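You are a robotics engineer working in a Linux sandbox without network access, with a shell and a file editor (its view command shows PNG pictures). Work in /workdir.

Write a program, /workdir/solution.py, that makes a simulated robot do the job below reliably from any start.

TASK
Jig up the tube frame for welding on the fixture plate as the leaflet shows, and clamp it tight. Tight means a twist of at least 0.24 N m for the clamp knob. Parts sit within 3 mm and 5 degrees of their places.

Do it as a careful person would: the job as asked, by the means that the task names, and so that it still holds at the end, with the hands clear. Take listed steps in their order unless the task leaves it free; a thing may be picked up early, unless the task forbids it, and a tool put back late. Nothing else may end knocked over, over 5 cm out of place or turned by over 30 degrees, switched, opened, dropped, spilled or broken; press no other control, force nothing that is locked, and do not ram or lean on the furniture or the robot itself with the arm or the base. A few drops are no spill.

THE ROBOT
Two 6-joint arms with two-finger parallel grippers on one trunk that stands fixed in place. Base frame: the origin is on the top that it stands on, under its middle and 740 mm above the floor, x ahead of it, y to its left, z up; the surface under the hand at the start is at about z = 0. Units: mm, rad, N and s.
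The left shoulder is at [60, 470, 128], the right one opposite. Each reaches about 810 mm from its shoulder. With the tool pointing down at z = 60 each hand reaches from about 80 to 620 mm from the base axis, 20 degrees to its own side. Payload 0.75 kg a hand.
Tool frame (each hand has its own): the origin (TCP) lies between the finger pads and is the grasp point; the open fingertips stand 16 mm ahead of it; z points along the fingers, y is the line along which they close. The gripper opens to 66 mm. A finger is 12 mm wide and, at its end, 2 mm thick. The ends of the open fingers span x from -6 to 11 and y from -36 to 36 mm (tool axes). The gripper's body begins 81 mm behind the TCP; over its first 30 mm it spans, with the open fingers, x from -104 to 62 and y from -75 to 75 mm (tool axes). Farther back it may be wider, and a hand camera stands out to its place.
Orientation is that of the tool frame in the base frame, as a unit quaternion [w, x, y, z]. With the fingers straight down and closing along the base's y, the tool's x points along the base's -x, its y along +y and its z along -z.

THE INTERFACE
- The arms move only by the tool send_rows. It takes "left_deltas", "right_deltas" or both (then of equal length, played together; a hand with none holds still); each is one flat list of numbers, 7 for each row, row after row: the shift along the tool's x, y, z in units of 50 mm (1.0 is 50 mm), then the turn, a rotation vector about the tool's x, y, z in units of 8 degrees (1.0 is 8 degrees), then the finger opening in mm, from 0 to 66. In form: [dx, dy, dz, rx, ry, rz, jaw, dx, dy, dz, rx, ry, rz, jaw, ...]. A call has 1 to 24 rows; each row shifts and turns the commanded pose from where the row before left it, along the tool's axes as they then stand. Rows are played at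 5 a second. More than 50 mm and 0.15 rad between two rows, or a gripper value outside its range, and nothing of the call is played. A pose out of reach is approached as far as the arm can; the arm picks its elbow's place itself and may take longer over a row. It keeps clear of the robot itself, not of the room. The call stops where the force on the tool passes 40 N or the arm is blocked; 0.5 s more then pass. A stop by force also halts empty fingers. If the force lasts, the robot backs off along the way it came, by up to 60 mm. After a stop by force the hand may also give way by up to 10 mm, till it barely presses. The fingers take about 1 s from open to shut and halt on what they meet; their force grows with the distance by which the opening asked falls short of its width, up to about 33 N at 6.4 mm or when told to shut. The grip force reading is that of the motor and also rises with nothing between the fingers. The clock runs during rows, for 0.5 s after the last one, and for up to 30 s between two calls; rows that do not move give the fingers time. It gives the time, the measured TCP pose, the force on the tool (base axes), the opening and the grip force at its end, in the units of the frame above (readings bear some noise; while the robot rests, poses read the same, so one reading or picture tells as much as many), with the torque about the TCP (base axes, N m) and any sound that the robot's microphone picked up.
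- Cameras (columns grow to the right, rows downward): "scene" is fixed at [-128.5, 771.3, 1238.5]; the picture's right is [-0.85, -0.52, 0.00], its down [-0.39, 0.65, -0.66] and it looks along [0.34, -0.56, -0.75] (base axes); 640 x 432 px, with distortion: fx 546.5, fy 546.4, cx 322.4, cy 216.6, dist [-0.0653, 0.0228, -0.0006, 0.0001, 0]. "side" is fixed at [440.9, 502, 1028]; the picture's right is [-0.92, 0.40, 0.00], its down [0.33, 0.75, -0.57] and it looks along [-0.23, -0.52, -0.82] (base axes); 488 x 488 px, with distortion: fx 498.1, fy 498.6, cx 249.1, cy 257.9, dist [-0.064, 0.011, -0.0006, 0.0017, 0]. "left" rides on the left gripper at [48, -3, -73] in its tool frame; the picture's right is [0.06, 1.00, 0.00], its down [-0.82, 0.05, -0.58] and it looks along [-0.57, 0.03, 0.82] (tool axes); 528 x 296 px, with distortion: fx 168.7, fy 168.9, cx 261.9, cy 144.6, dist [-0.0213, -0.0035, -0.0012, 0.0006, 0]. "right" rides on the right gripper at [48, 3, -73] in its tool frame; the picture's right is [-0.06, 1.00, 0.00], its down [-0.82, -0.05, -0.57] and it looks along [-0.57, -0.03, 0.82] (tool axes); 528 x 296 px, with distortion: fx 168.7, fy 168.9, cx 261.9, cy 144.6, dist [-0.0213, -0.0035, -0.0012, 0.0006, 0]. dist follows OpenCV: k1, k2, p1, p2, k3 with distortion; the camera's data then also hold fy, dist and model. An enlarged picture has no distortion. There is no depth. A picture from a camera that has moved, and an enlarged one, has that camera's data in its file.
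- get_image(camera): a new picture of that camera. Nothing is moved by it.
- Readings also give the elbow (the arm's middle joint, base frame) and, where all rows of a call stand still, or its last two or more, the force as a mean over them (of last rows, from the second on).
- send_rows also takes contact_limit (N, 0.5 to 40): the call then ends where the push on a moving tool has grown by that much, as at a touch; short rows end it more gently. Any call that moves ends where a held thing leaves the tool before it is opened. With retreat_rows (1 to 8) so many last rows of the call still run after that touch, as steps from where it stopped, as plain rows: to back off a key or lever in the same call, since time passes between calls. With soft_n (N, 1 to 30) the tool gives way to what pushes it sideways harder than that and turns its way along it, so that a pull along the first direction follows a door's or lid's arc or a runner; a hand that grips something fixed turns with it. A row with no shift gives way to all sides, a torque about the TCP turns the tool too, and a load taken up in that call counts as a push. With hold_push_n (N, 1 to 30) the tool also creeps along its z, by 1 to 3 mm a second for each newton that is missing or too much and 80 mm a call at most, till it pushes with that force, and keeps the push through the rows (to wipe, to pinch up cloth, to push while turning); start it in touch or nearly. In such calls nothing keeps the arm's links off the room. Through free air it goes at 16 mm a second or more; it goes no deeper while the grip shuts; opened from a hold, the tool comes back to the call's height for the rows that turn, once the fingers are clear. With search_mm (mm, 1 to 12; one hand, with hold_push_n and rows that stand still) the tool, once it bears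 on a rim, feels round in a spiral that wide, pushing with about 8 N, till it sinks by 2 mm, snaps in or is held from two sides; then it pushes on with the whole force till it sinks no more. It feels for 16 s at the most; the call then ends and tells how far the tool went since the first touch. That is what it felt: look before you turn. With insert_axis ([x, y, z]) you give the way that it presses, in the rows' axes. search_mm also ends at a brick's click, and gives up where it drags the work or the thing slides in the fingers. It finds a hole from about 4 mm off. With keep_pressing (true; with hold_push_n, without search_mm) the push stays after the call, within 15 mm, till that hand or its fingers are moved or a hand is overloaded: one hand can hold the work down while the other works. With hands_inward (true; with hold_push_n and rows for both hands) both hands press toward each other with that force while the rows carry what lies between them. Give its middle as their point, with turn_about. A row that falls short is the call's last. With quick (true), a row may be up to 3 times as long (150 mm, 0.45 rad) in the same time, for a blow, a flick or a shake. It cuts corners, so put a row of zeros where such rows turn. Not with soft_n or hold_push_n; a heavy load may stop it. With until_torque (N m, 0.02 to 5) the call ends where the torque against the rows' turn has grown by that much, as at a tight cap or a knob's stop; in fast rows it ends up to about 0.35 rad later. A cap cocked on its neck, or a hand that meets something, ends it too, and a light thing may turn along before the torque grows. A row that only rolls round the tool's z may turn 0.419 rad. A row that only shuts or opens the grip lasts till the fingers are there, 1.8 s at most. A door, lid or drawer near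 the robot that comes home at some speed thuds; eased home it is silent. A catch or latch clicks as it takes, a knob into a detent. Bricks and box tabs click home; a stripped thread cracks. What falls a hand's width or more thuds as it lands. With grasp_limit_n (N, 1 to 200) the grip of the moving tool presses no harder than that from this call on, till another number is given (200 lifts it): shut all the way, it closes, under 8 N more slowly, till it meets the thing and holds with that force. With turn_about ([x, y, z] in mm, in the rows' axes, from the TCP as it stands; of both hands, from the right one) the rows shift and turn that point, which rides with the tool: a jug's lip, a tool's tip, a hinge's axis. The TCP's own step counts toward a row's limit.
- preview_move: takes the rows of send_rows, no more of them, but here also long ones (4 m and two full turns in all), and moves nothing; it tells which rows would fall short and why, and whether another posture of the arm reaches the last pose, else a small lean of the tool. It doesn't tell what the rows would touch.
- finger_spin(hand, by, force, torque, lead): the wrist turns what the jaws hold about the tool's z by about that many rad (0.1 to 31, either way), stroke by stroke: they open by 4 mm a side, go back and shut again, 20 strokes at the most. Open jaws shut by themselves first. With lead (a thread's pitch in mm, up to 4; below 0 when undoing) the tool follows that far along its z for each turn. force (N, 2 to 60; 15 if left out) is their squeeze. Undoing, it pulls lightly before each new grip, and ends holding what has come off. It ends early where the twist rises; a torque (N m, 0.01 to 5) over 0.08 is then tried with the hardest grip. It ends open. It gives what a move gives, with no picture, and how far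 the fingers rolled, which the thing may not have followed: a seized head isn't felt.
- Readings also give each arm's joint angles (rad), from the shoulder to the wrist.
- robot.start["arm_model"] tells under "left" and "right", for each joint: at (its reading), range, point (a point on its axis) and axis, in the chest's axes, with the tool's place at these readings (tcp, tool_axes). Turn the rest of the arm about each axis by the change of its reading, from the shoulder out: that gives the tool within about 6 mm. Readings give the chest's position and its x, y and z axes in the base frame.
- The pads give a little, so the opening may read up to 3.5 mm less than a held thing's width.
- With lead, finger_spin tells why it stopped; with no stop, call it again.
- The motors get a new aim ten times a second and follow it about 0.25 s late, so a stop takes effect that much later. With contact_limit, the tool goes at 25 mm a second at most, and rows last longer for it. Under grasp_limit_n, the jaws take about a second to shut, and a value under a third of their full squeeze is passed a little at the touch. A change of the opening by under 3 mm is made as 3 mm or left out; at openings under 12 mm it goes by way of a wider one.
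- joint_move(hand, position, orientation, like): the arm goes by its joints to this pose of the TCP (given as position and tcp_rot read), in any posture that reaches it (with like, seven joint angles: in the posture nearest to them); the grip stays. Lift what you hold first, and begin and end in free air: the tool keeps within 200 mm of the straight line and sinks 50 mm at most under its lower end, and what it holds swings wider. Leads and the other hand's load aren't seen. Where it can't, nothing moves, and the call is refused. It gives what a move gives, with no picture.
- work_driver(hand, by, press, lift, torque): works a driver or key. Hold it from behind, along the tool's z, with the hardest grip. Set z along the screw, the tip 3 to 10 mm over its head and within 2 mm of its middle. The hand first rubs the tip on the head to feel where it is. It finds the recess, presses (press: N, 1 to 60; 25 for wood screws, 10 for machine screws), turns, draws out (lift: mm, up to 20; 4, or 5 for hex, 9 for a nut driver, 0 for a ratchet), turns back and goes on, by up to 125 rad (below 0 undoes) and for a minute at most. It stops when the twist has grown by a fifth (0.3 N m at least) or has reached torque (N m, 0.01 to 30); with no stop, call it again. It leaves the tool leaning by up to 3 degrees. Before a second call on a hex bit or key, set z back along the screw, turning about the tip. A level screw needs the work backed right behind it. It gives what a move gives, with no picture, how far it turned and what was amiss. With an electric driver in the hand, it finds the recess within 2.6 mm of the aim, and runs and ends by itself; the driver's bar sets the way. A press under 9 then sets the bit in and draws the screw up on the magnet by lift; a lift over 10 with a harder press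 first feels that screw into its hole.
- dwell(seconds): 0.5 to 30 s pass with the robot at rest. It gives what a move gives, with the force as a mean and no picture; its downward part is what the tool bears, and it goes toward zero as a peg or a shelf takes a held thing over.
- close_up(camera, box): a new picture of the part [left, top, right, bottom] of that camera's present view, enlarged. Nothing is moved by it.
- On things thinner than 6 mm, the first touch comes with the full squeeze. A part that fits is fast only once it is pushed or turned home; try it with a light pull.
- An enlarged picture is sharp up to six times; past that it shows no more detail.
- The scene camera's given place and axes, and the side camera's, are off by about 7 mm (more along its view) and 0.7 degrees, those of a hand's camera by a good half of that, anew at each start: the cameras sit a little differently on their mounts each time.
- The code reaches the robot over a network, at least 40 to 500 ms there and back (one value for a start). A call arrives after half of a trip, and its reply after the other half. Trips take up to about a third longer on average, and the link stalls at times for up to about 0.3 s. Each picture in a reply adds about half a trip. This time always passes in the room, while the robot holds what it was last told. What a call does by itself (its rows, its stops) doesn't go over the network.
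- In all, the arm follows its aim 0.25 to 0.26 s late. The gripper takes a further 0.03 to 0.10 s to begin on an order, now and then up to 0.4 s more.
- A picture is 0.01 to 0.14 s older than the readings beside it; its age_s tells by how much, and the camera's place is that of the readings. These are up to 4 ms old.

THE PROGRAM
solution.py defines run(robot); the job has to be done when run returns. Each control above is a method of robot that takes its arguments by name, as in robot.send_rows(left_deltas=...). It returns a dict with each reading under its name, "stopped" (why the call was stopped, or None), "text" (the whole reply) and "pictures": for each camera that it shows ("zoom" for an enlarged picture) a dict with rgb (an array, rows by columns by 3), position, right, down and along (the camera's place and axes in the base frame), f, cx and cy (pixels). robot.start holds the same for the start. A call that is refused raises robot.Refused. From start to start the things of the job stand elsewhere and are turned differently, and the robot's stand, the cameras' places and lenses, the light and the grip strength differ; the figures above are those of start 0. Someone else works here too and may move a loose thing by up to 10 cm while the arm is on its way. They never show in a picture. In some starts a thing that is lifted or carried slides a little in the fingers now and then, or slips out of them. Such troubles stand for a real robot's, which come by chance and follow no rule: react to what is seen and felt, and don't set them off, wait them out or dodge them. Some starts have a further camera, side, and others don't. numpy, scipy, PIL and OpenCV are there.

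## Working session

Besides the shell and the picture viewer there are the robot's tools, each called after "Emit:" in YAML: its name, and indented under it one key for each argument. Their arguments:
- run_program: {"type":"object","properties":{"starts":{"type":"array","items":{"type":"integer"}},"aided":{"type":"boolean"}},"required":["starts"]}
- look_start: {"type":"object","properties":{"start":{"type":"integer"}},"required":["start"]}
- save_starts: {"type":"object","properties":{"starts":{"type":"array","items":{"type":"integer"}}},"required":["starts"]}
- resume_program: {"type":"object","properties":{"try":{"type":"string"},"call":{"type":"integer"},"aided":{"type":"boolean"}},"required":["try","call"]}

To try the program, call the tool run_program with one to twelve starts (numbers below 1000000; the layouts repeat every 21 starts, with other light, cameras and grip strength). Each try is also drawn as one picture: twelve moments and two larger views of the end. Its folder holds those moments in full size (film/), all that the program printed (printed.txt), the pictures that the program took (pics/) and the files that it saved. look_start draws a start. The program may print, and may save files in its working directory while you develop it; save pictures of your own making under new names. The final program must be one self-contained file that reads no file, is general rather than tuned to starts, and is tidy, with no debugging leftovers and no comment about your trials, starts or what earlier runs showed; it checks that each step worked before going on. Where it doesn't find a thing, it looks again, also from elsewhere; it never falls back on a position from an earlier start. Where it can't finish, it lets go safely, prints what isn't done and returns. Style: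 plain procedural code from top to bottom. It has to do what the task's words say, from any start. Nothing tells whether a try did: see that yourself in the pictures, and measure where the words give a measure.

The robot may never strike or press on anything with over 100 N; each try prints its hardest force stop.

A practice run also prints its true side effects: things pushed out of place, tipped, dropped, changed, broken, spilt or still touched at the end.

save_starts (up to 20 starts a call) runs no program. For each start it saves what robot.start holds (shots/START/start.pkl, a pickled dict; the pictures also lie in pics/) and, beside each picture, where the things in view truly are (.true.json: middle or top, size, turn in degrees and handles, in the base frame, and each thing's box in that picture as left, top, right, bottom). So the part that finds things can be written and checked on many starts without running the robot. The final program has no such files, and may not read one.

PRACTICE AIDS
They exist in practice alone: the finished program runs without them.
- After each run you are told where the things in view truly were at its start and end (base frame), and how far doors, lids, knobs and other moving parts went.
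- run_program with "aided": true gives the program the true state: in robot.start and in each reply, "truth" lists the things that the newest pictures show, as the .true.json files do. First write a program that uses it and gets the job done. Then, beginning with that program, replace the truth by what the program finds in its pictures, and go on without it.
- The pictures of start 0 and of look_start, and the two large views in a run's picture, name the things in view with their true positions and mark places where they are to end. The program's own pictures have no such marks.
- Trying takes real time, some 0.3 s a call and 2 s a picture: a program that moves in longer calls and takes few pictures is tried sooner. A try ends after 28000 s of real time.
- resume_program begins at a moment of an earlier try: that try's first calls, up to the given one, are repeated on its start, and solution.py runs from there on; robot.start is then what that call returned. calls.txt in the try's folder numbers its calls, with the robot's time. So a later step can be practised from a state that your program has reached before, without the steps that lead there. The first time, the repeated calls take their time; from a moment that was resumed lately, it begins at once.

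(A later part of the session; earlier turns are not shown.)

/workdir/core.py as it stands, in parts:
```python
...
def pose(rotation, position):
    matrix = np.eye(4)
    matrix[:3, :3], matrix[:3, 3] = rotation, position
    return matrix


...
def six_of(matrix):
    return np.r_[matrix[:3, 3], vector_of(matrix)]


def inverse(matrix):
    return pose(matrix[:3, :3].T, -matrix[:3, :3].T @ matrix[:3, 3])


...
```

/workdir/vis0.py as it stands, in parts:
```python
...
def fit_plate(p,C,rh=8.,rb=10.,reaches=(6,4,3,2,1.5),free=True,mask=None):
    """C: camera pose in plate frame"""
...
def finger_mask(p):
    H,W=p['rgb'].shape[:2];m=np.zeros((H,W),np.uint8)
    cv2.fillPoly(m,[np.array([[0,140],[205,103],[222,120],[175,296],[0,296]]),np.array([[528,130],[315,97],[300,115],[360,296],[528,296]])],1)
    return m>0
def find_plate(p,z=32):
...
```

Emit:
run_program:
  starts: [2,6]
  aided: true

```text
start 2: the program ran to its end; ended at 116 s after 90 calls; force stops 0; side effects: none; picture: runs/007_start2/film.png
truly, at the start (base frame, mm): round stop middle [404.0, -407.0, 23.0], turned -90.0 degrees; round stop middle [404.0, -464.0, 23.0], turned -90.0 degrees; round stop middle [403.0, -521.0, 23.0], turned -90.0 degrees; round stop middle [459.0, -408.0, 23.0], turned -90.0 degrees; round stop middle [459.0, -465.0, 23.0], turned -90.0 degrees; round stop middle [458.0, -522.0, 23.0], turned -90.0 degrees; fence bar middle [284.0, -406.0, 20.0], turned -90.0 degrees; fence bar middle [284.0, -463.0, 20.0], turned -90.0 degrees; long tube middle [187.0, -33.0, 13.0], turned -2.0 degrees; long tube middle [279.0, 38.0, 13.0], turned -13.0 degrees; short tube middle [232.0, 116.0, 13.0], turned 4.0 degrees; short tube middle [420.0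, 146.0, 13.0], turned -1.0 degrees; short tube middle [227.0, 184.0, 13.0], turned 2.0 degrees; clamp strap middle [462.0, -31.0, 5.0], turned -83.0 degrees; clamp strap middle [482.0, -252.0, 5.0], turned -96.0 degrees; clamp knob middle [238.0, -526.0, 41.0], turned -90.0 degrees
truly, at the end (base frame, mm): round stop middle [404.0, -407.0, 23.0], turned -90.0 degrees; round stop middle [404.0, -464.0, 23.0], turned -90.0 degrees; round stop middle [403.0, -521.0, 23.0], turned -90.0 degrees; round stop middle [459.0, -408.0, 23.0], turned -90.0 degrees; round stop middle [459.0, -465.0, 23.0], turned -90.0 degrees; round stop middle [458.0, -522.0, 23.0], turned -90.0 degrees; fence bar middle [284.0, -406.0, 20.0], turned -90.0 degrees; fence bar middle [284.0, -463.0, 20.0], turned -90.0 degrees; long tube middle [187.0, -33.0, 13.0], turned -2.0 degrees; long tube middle [279.0, 38.0, 13.0], turned -13.0 degrees; short tube middle [232.0, 116.0, 13.0], turned 4.0 degrees; short tube middle [420.0, 146.0, 13.0], turned -1.0 degrees; short tube middle [227.0, 184.0, 13.0], turned 2.0 degrees; clamp strap middle [462.0, -31.0, 5.0], turned -83.0 degrees; clamp strap middle [482.0, -252.0, 5.0], turned -96.0 degrees; clamp knob middle [238.0, -526.0, 41.0], turned -90.0 degrees

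start 6: the program ran to its end; ended at 102 s after 90 calls; force stops 0; side effects: none; picture: runs/007_start6/film.png
truly, at the start (base frame, mm): round stop middle [424.0, -433.0, 23.0], turned -90.0 degrees; round stop middle [424.0, -490.0, 23.0], turned -90.0 degrees; round stop middle [424.0, -547.0, 23.0], turned -90.0 degrees; round stop middle [479.0, -433.0, 23.0], turned -90.0 degrees; round stop middle [479.0, -490.0, 23.0], turned -90.0 degrees; round stop middle [479.0, -547.0, 23.0], turned -90.0 degrees; fence bar middle [304.0, -434.0, 20.0], turned -90.0 degrees; fence bar middle [304.0, -491.0, 20.0], turned -90.0 degrees; long tube middle [309.0, 0.0, 13.0], turned -4.0 degrees; long tube middle [309.0, 54.0, 13.0], turned 0.0 degrees; short tube middle [228.0, 104.0, 13.0], turned -4.0 degrees; short tube middle [421.0, 134.0, 13.0], turned -2.0 degrees; short tube middle [160.0, 172.0, 13.0], turned 1.0 degrees; clamp strap middle [452.0, -44.0, 5.0], turned -89.0 degrees; clamp strap middle [471.0, -238.0, 5.0], turned -79.0 degrees; clamp knob middle [259.0, -554.0, 41.0], turned -90.0 degrees
truly, at the end (base frame, mm): round stop middle [424.0, -433.0, 23.0], turned -90.0 degrees; round stop middle [424.0, -490.0, 23.0], turned -90.0 degrees; round stop middle [424.0, -547.0, 23.0], turned -90.0 degrees; round stop middle [479.0, -433.0, 23.0], turned -90.0 degrees; round stop middle [479.0, -490.0, 23.0], turned -90.0 degrees; round stop middle [479.0, -547.0, 23.0], turned -90.0 degrees; fence bar middle [304.0, -434.0, 20.0], turned -90.0 degrees; fence bar middle [304.0, -491.0, 20.0], turned -90.0 degrees; long tube middle [309.0, 0.0, 13.0], turned -4.0 degrees; long tube middle [309.0, 54.0, 13.0], turned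 0.0 degrees; short tube middle [228.0, 104.0, 13.0], turned -4.0 degrees; short tube middle [421.0, 134.0, 13.0], turned -2.0 degrees; short tube middle [160.0, 172.0, 13.0], turned 1.0 degrees; clamp strap middle [452.0, -44.0, 5.0], turned -89.0 degrees; clamp strap middle [471.0, -238.0, 5.0], turned -79.0 degrees; clamp knob middle [259.0, -554.0, 41.0], turned -90.0 degrees
```

```bash
cd /workdir; cat > show.py <<'E'
import pickle,sys,numpy as np
from PIL import Image, ImageDraw
def sheet(ims,names,out='v/a.png',cols=3,scale=1.2):
    ims=[Image.fromarray(np.uint8(i)) for i in ims]
    ims=[i.resize((int(i.width*scale),int(i.height*scale)),Image.LANCZOS) for i in ims]
    w=max(i.width for i in ims);h=max(i.height for i in ims)
    W=Image.new('RGB',(w*min(cols,len(ims)),h*((len(ims)+cols-1)//cols)));d=ImageDraw.Draw(W)
    for k,i in enumerate(ims):
        W.paste(i,((k%cols)*w,(k//cols)*h));d.text(((k%cols)*w+3,(k//cols)*h+3),str(names[k]),fill=(255,255,0))
    W.save(out)
if __name__=='__main__':
    L=pickle.load(open(f'runs/{sys.argv[1]}/log.pkl','rb'))['log']
    idx=eval('np.r_['+sys.argv[2]+']')
    sheet([L[i]['image'] for i in idx],[f"{i} {L[i]['name']}" for i in idx],cols=int(sys.argv[3]) if len(sys.argv)>3 else 3,scale=float(sys.argv[4]) if len(sys.argv)>4 else 1.2)
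E
python3 show.py 007_start2 20:39 4 0.95
```

```text
(no output)
```

View /workdir/v/a.png

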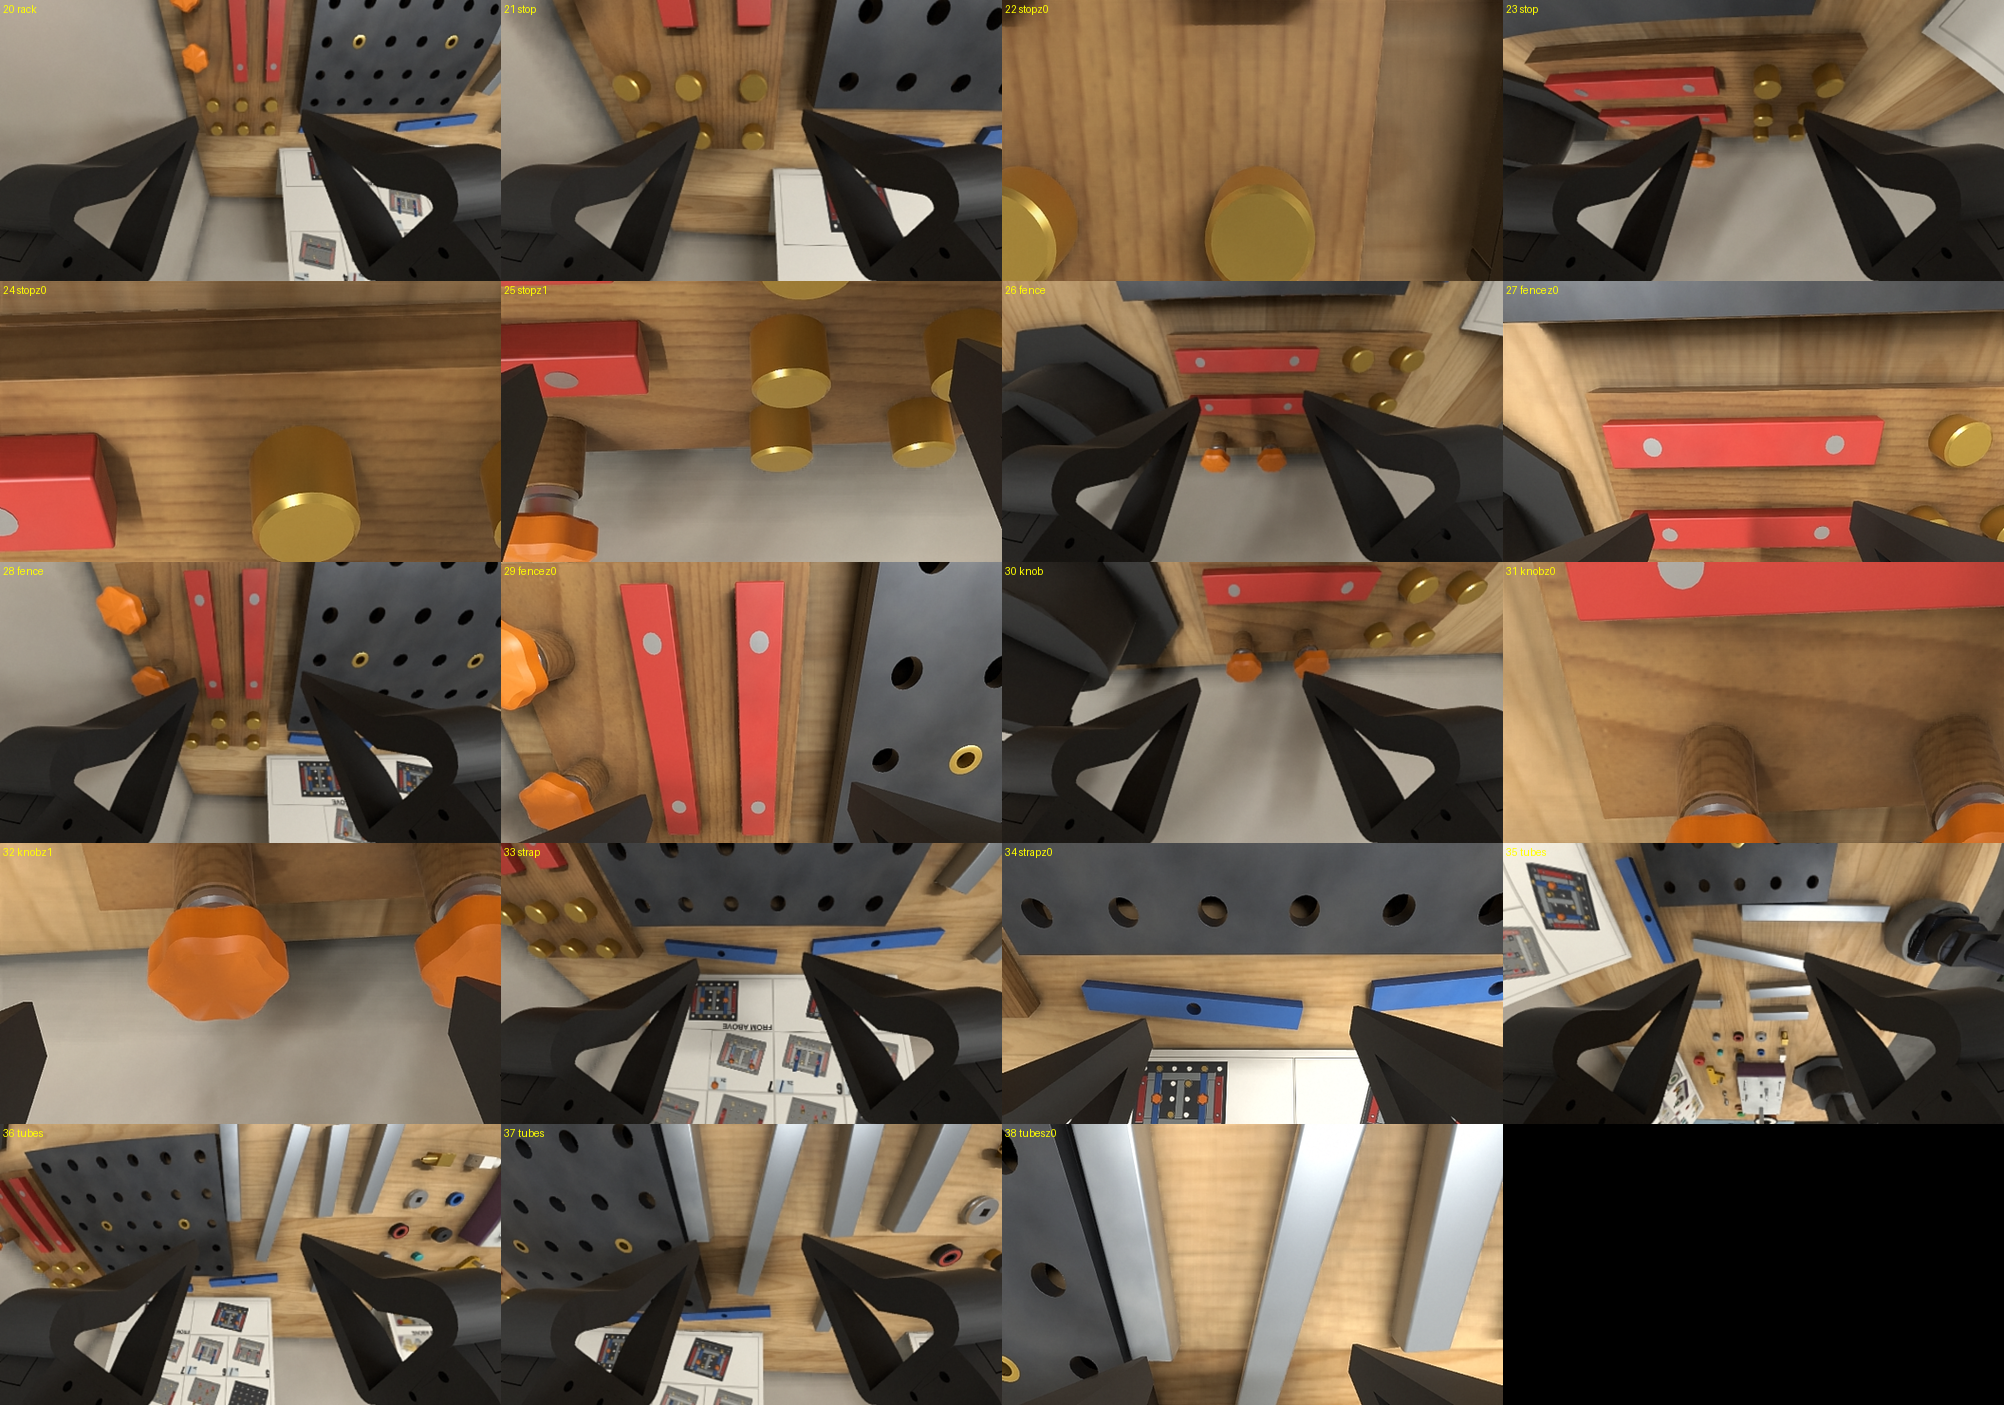

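```bash
cd /workdir; python3 show.py 007_start2 39,40,45,46,49,50,51:55 3 1.05
```

```text
(no output)
```

View /workdir/v/a.png

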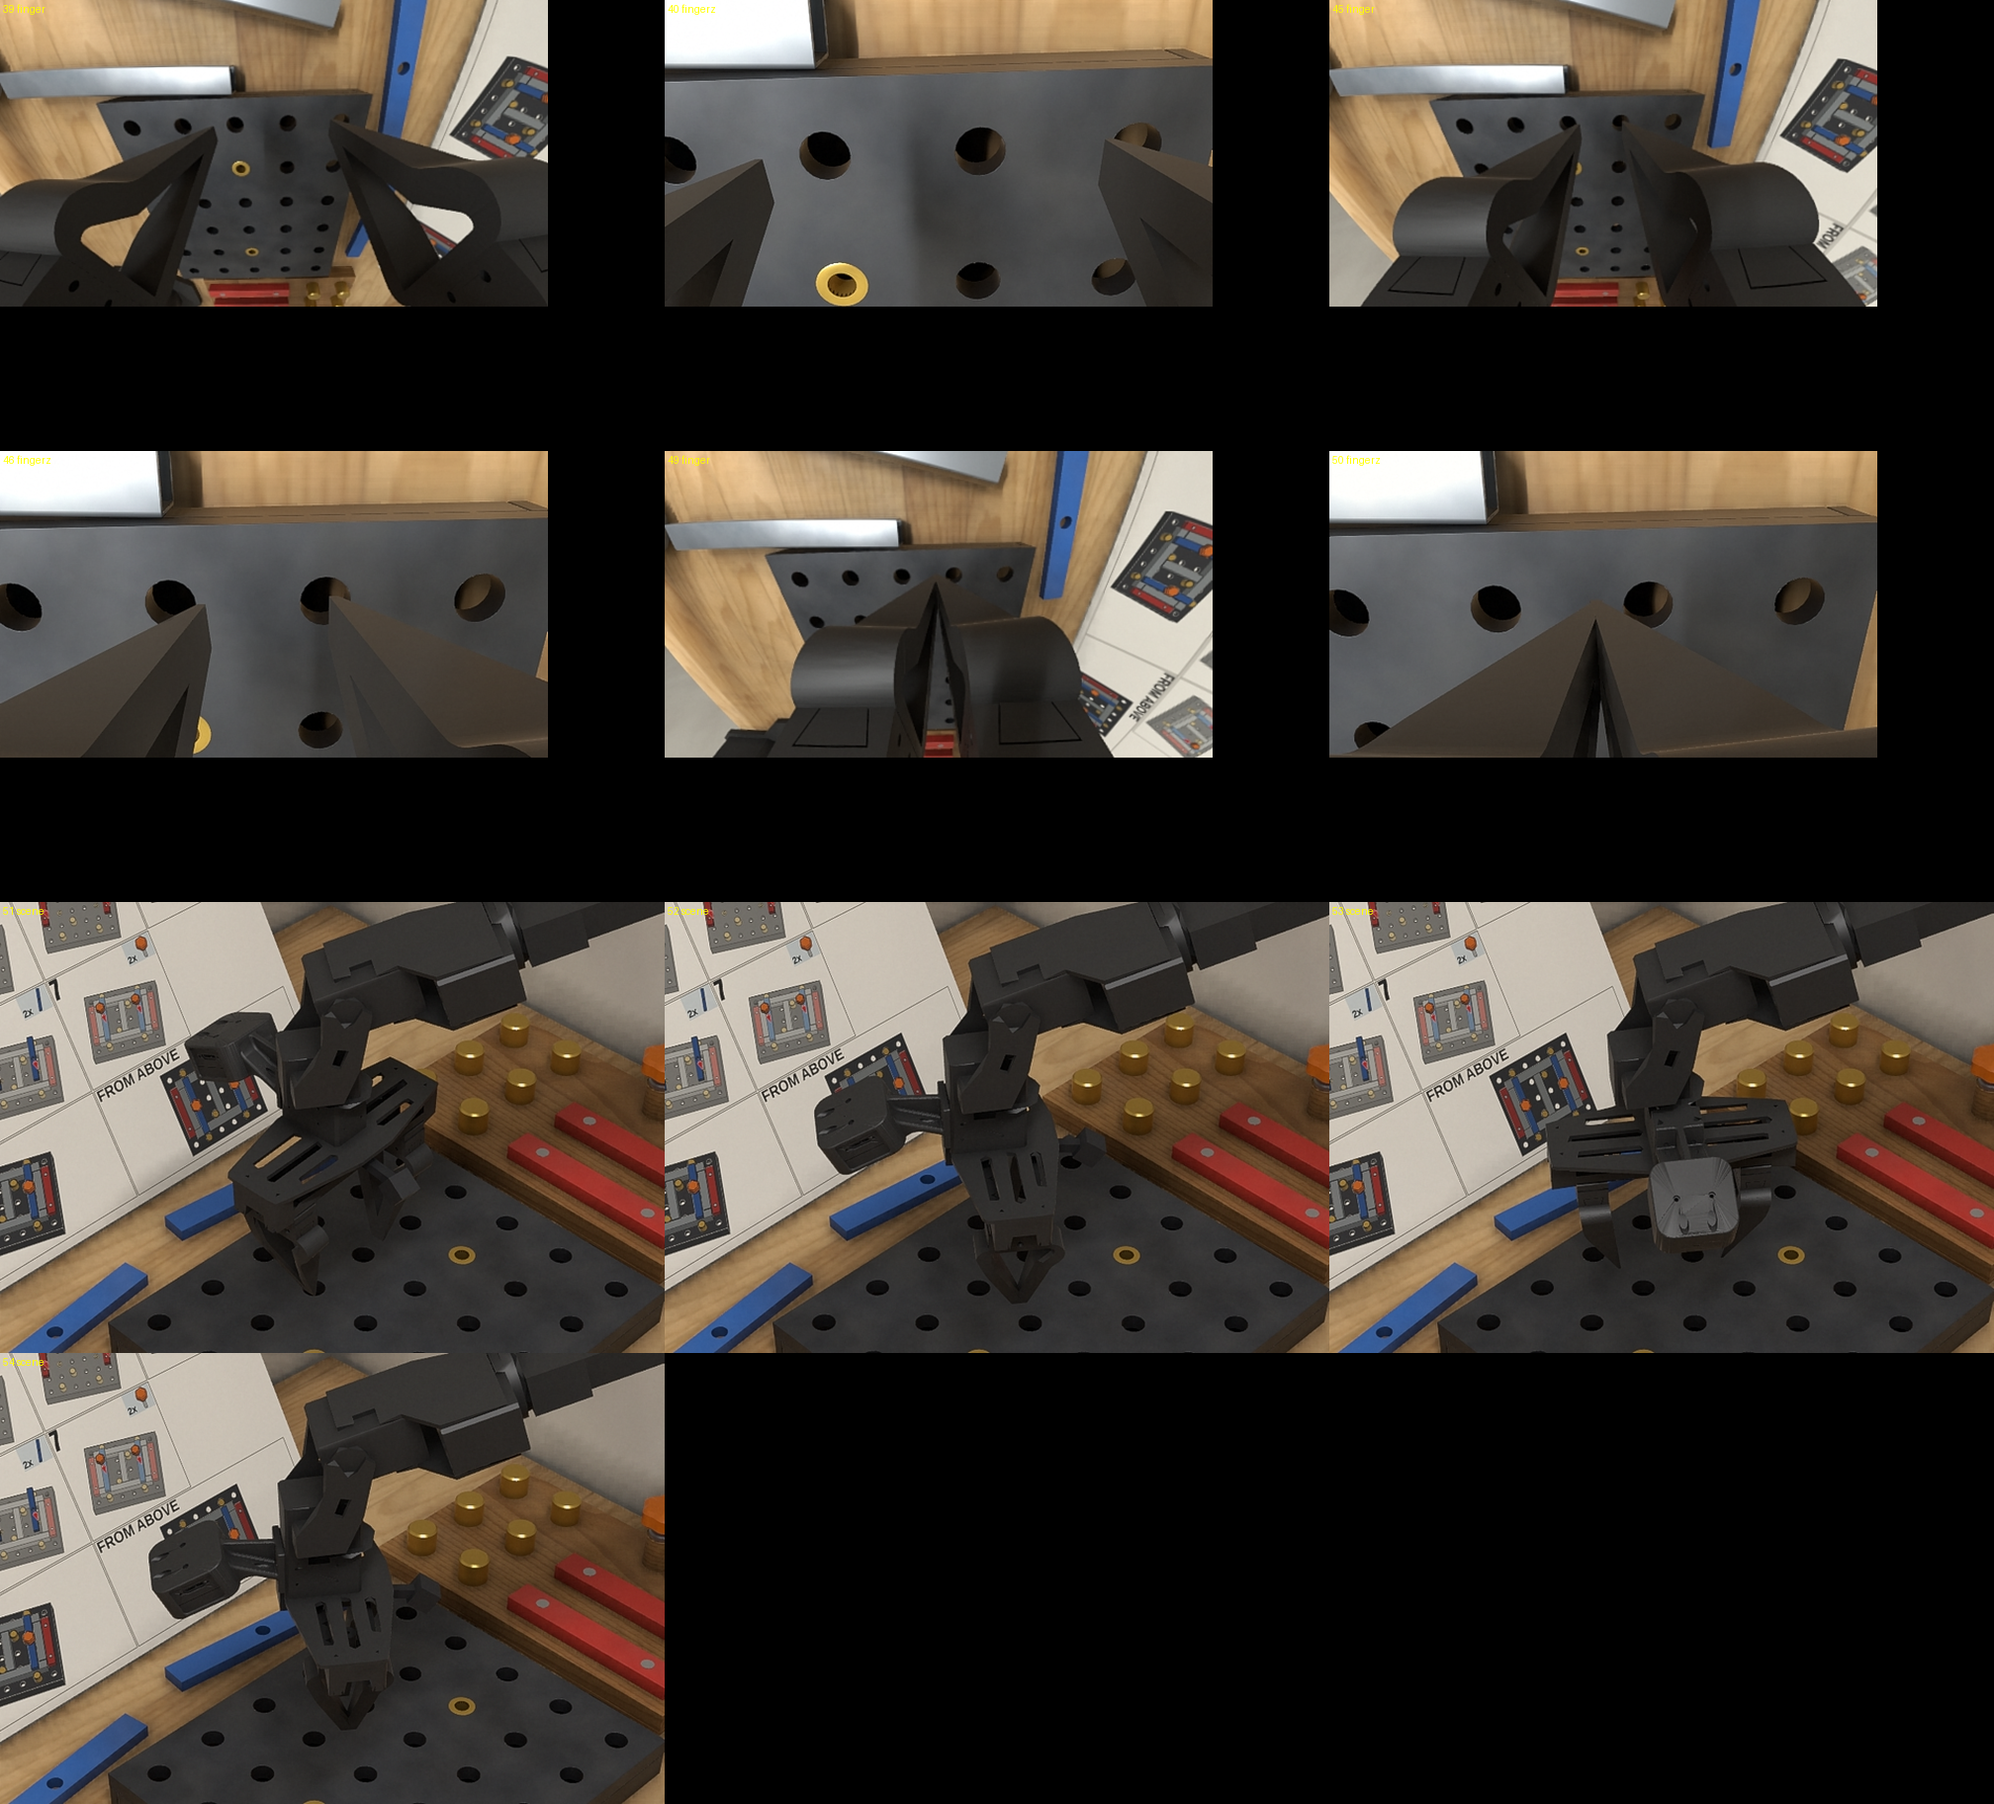

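```bash
cd /workdir; cat > an4.py <<'E'
import pickle,sys
from core import *
from scipy.optimize import least_squares
np.set_printoptions(suppress=True,linewidth=200,precision=2)
import vis0
def V(d):
    v=SimpleNamespace(**d);v.image=v.image.astype(np.float32);return v
def P(v,g,off=0):
    p={'rgb':(v.image/255)**g*255 *(1 if g==1 else 2.5),'f':v.focal[0],'fy':v.focal[1],'cx':v.middle[0]+off,'cy':v.middle[1]+off,'dist':v.lens,'position':v.pose[:3,3],'right':v.pose[:3,0],'down':v.pose[:3,1],'along':v.pose[:3,2]}
    return p
for run in ('007_start2','007_start6'):
    D=pickle.load(open(f'runs/{run}/log.pkl','rb'));L=[V(d) for d in D['log'][:6]]
    C0=vis0.find_plate(P(L[0],1));E=C0@inverse(L[0].pose)
    for g in (1,1.6,2.2):
      for off in (0,-.5):
        out=[]
        for k in (0,2):
            C=E@L[k].pose
            C=vis0.fit_plate(P(L[k],1,off),C,mask=vis0.finger_mask(P(L[k],1)),reaches=(8,6,4,3,2,1.5))[0]
            C,r,gd,n,rms,_=vis0.fit_plate(P(L[k],g,off),C,mask=vis0.finger_mask(P(L[k],1)),reaches=(2,1.5,1.5))
            C2,r2,gd2,n,rms2,_=vis0.fit_plate(P(L[k+1],g,off),C,reaches=(4,3,2,1.5,1.5))
            out+=[r,r2,six_of(inverse(C)@C2)*[1,1,1,57,57,57]]
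        print(g,off,*out)
E
python3 an4.py 2>&1
```

```text
1 0 [ 7.74 10.02] [7.99 9.63] [ 0.54  0.03 -0.02  0.07 -0.17 -0.07] [7.9  9.58] [8.09 9.6 ] [-0.44 -0.26  0.12  0.04 -0.02  0.04]
1 -0.5 [ 7.75 10.02] [7.99 9.63] [ 0.77  0.07 -0.18 -0.01 -0.13 -0.07] [7.9 9.6] [8.09 9.59] [-0.13 -0.19  0.04 -0.02 -0.02  0.01]
1.6 0 [8.03 9.93] [8.06 9.59] [ 0.38 -0.26 -0.11  0.02 -0.15 -0.05] [8.08 9.48] [8.13 9.58] [-0.49 -0.34  0.11  0.02 -0.01  0.05]
1.6 -0.5 [8.04 9.92] [8.07 9.59] [ 0.58 -0.27 -0.25 -0.07 -0.1  -0.05] [8.09 9.49] [8.13 9.56] [-0.16 -0.28  0.01 -0.05 -0.01  0.02]
2.2 0 [8.24 9.85] [8.11 9.55] [ 0.31 -0.46 -0.18 -0.02 -0.14 -0.04] [8.21 9.39] [8.16 9.55] [-0.5  -0.4   0.08 -0.   -0.01  0.05]
2.2 -0.5 [8.24 9.84] [8.12 9.55] [ 0.52 -0.46 -0.33 -0.1  -0.09 -0.04] [8.22 9.4 ] [8.16 9.54] [-0.15 -0.32 -0.01 -0.06 -0.01  0.02]
1 0 [ 7.27 10.39] [7.79 9.76] [ 1.49 -1.18 -0.22 -0.11 -0.32 -0.11] [ 7.67 10.  ] [7.98 9.67] [-0.19 -0.3  -0.02  0.   -0.07  0.  ]
1 -0.5 [ 7.29 10.39] [7.79 9.76] [ 1.76 -0.99 -0.36 -0.16 -0.28 -0.13] [ 7.68 10.  ] [7.98 9.67] [ 0.05 -0.24 -0.09 -0.06 -0.05 -0.02]
1.6 0 [ 7.77 10.24] [7.95 9.66] [ 0.84 -0.72 -0.07 -0.04 -0.22 -0.08] [ 7.98 10.  ] [8.08 9.61] [-0.27 -0.25  0.04  0.02 -0.05  0.01]
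1.6 -0.5 [ 7.77 10.23] [7.95 9.66] [ 1.07 -0.58 -0.21 -0.1  -0.18 -0.09] [ 7.98 10.  ] [8.08 9.6 ] [-0.01 -0.17 -0.04 -0.04 -0.03 -0.01]
2.2 0 [ 8.11 10.1 ] [8.07 9.56] [ 0.44 -0.61 -0.04 -0.03 -0.16 -0.05] [ 8.19 10.  ] [8.15 9.55] [-0.27 -0.25  0.05  0.02 -0.05  0.  ]
2.2 -0.5 [ 8.12 10.1 ] [8.07 9.56] [ 0.67 -0.47 -0.18 -0.09 -0.12 -0.06] [ 8.19 10.  ] [8.15 9.54] [ 0.01 -0.15 -0.03 -0.03 -0.03 -0.02]
```

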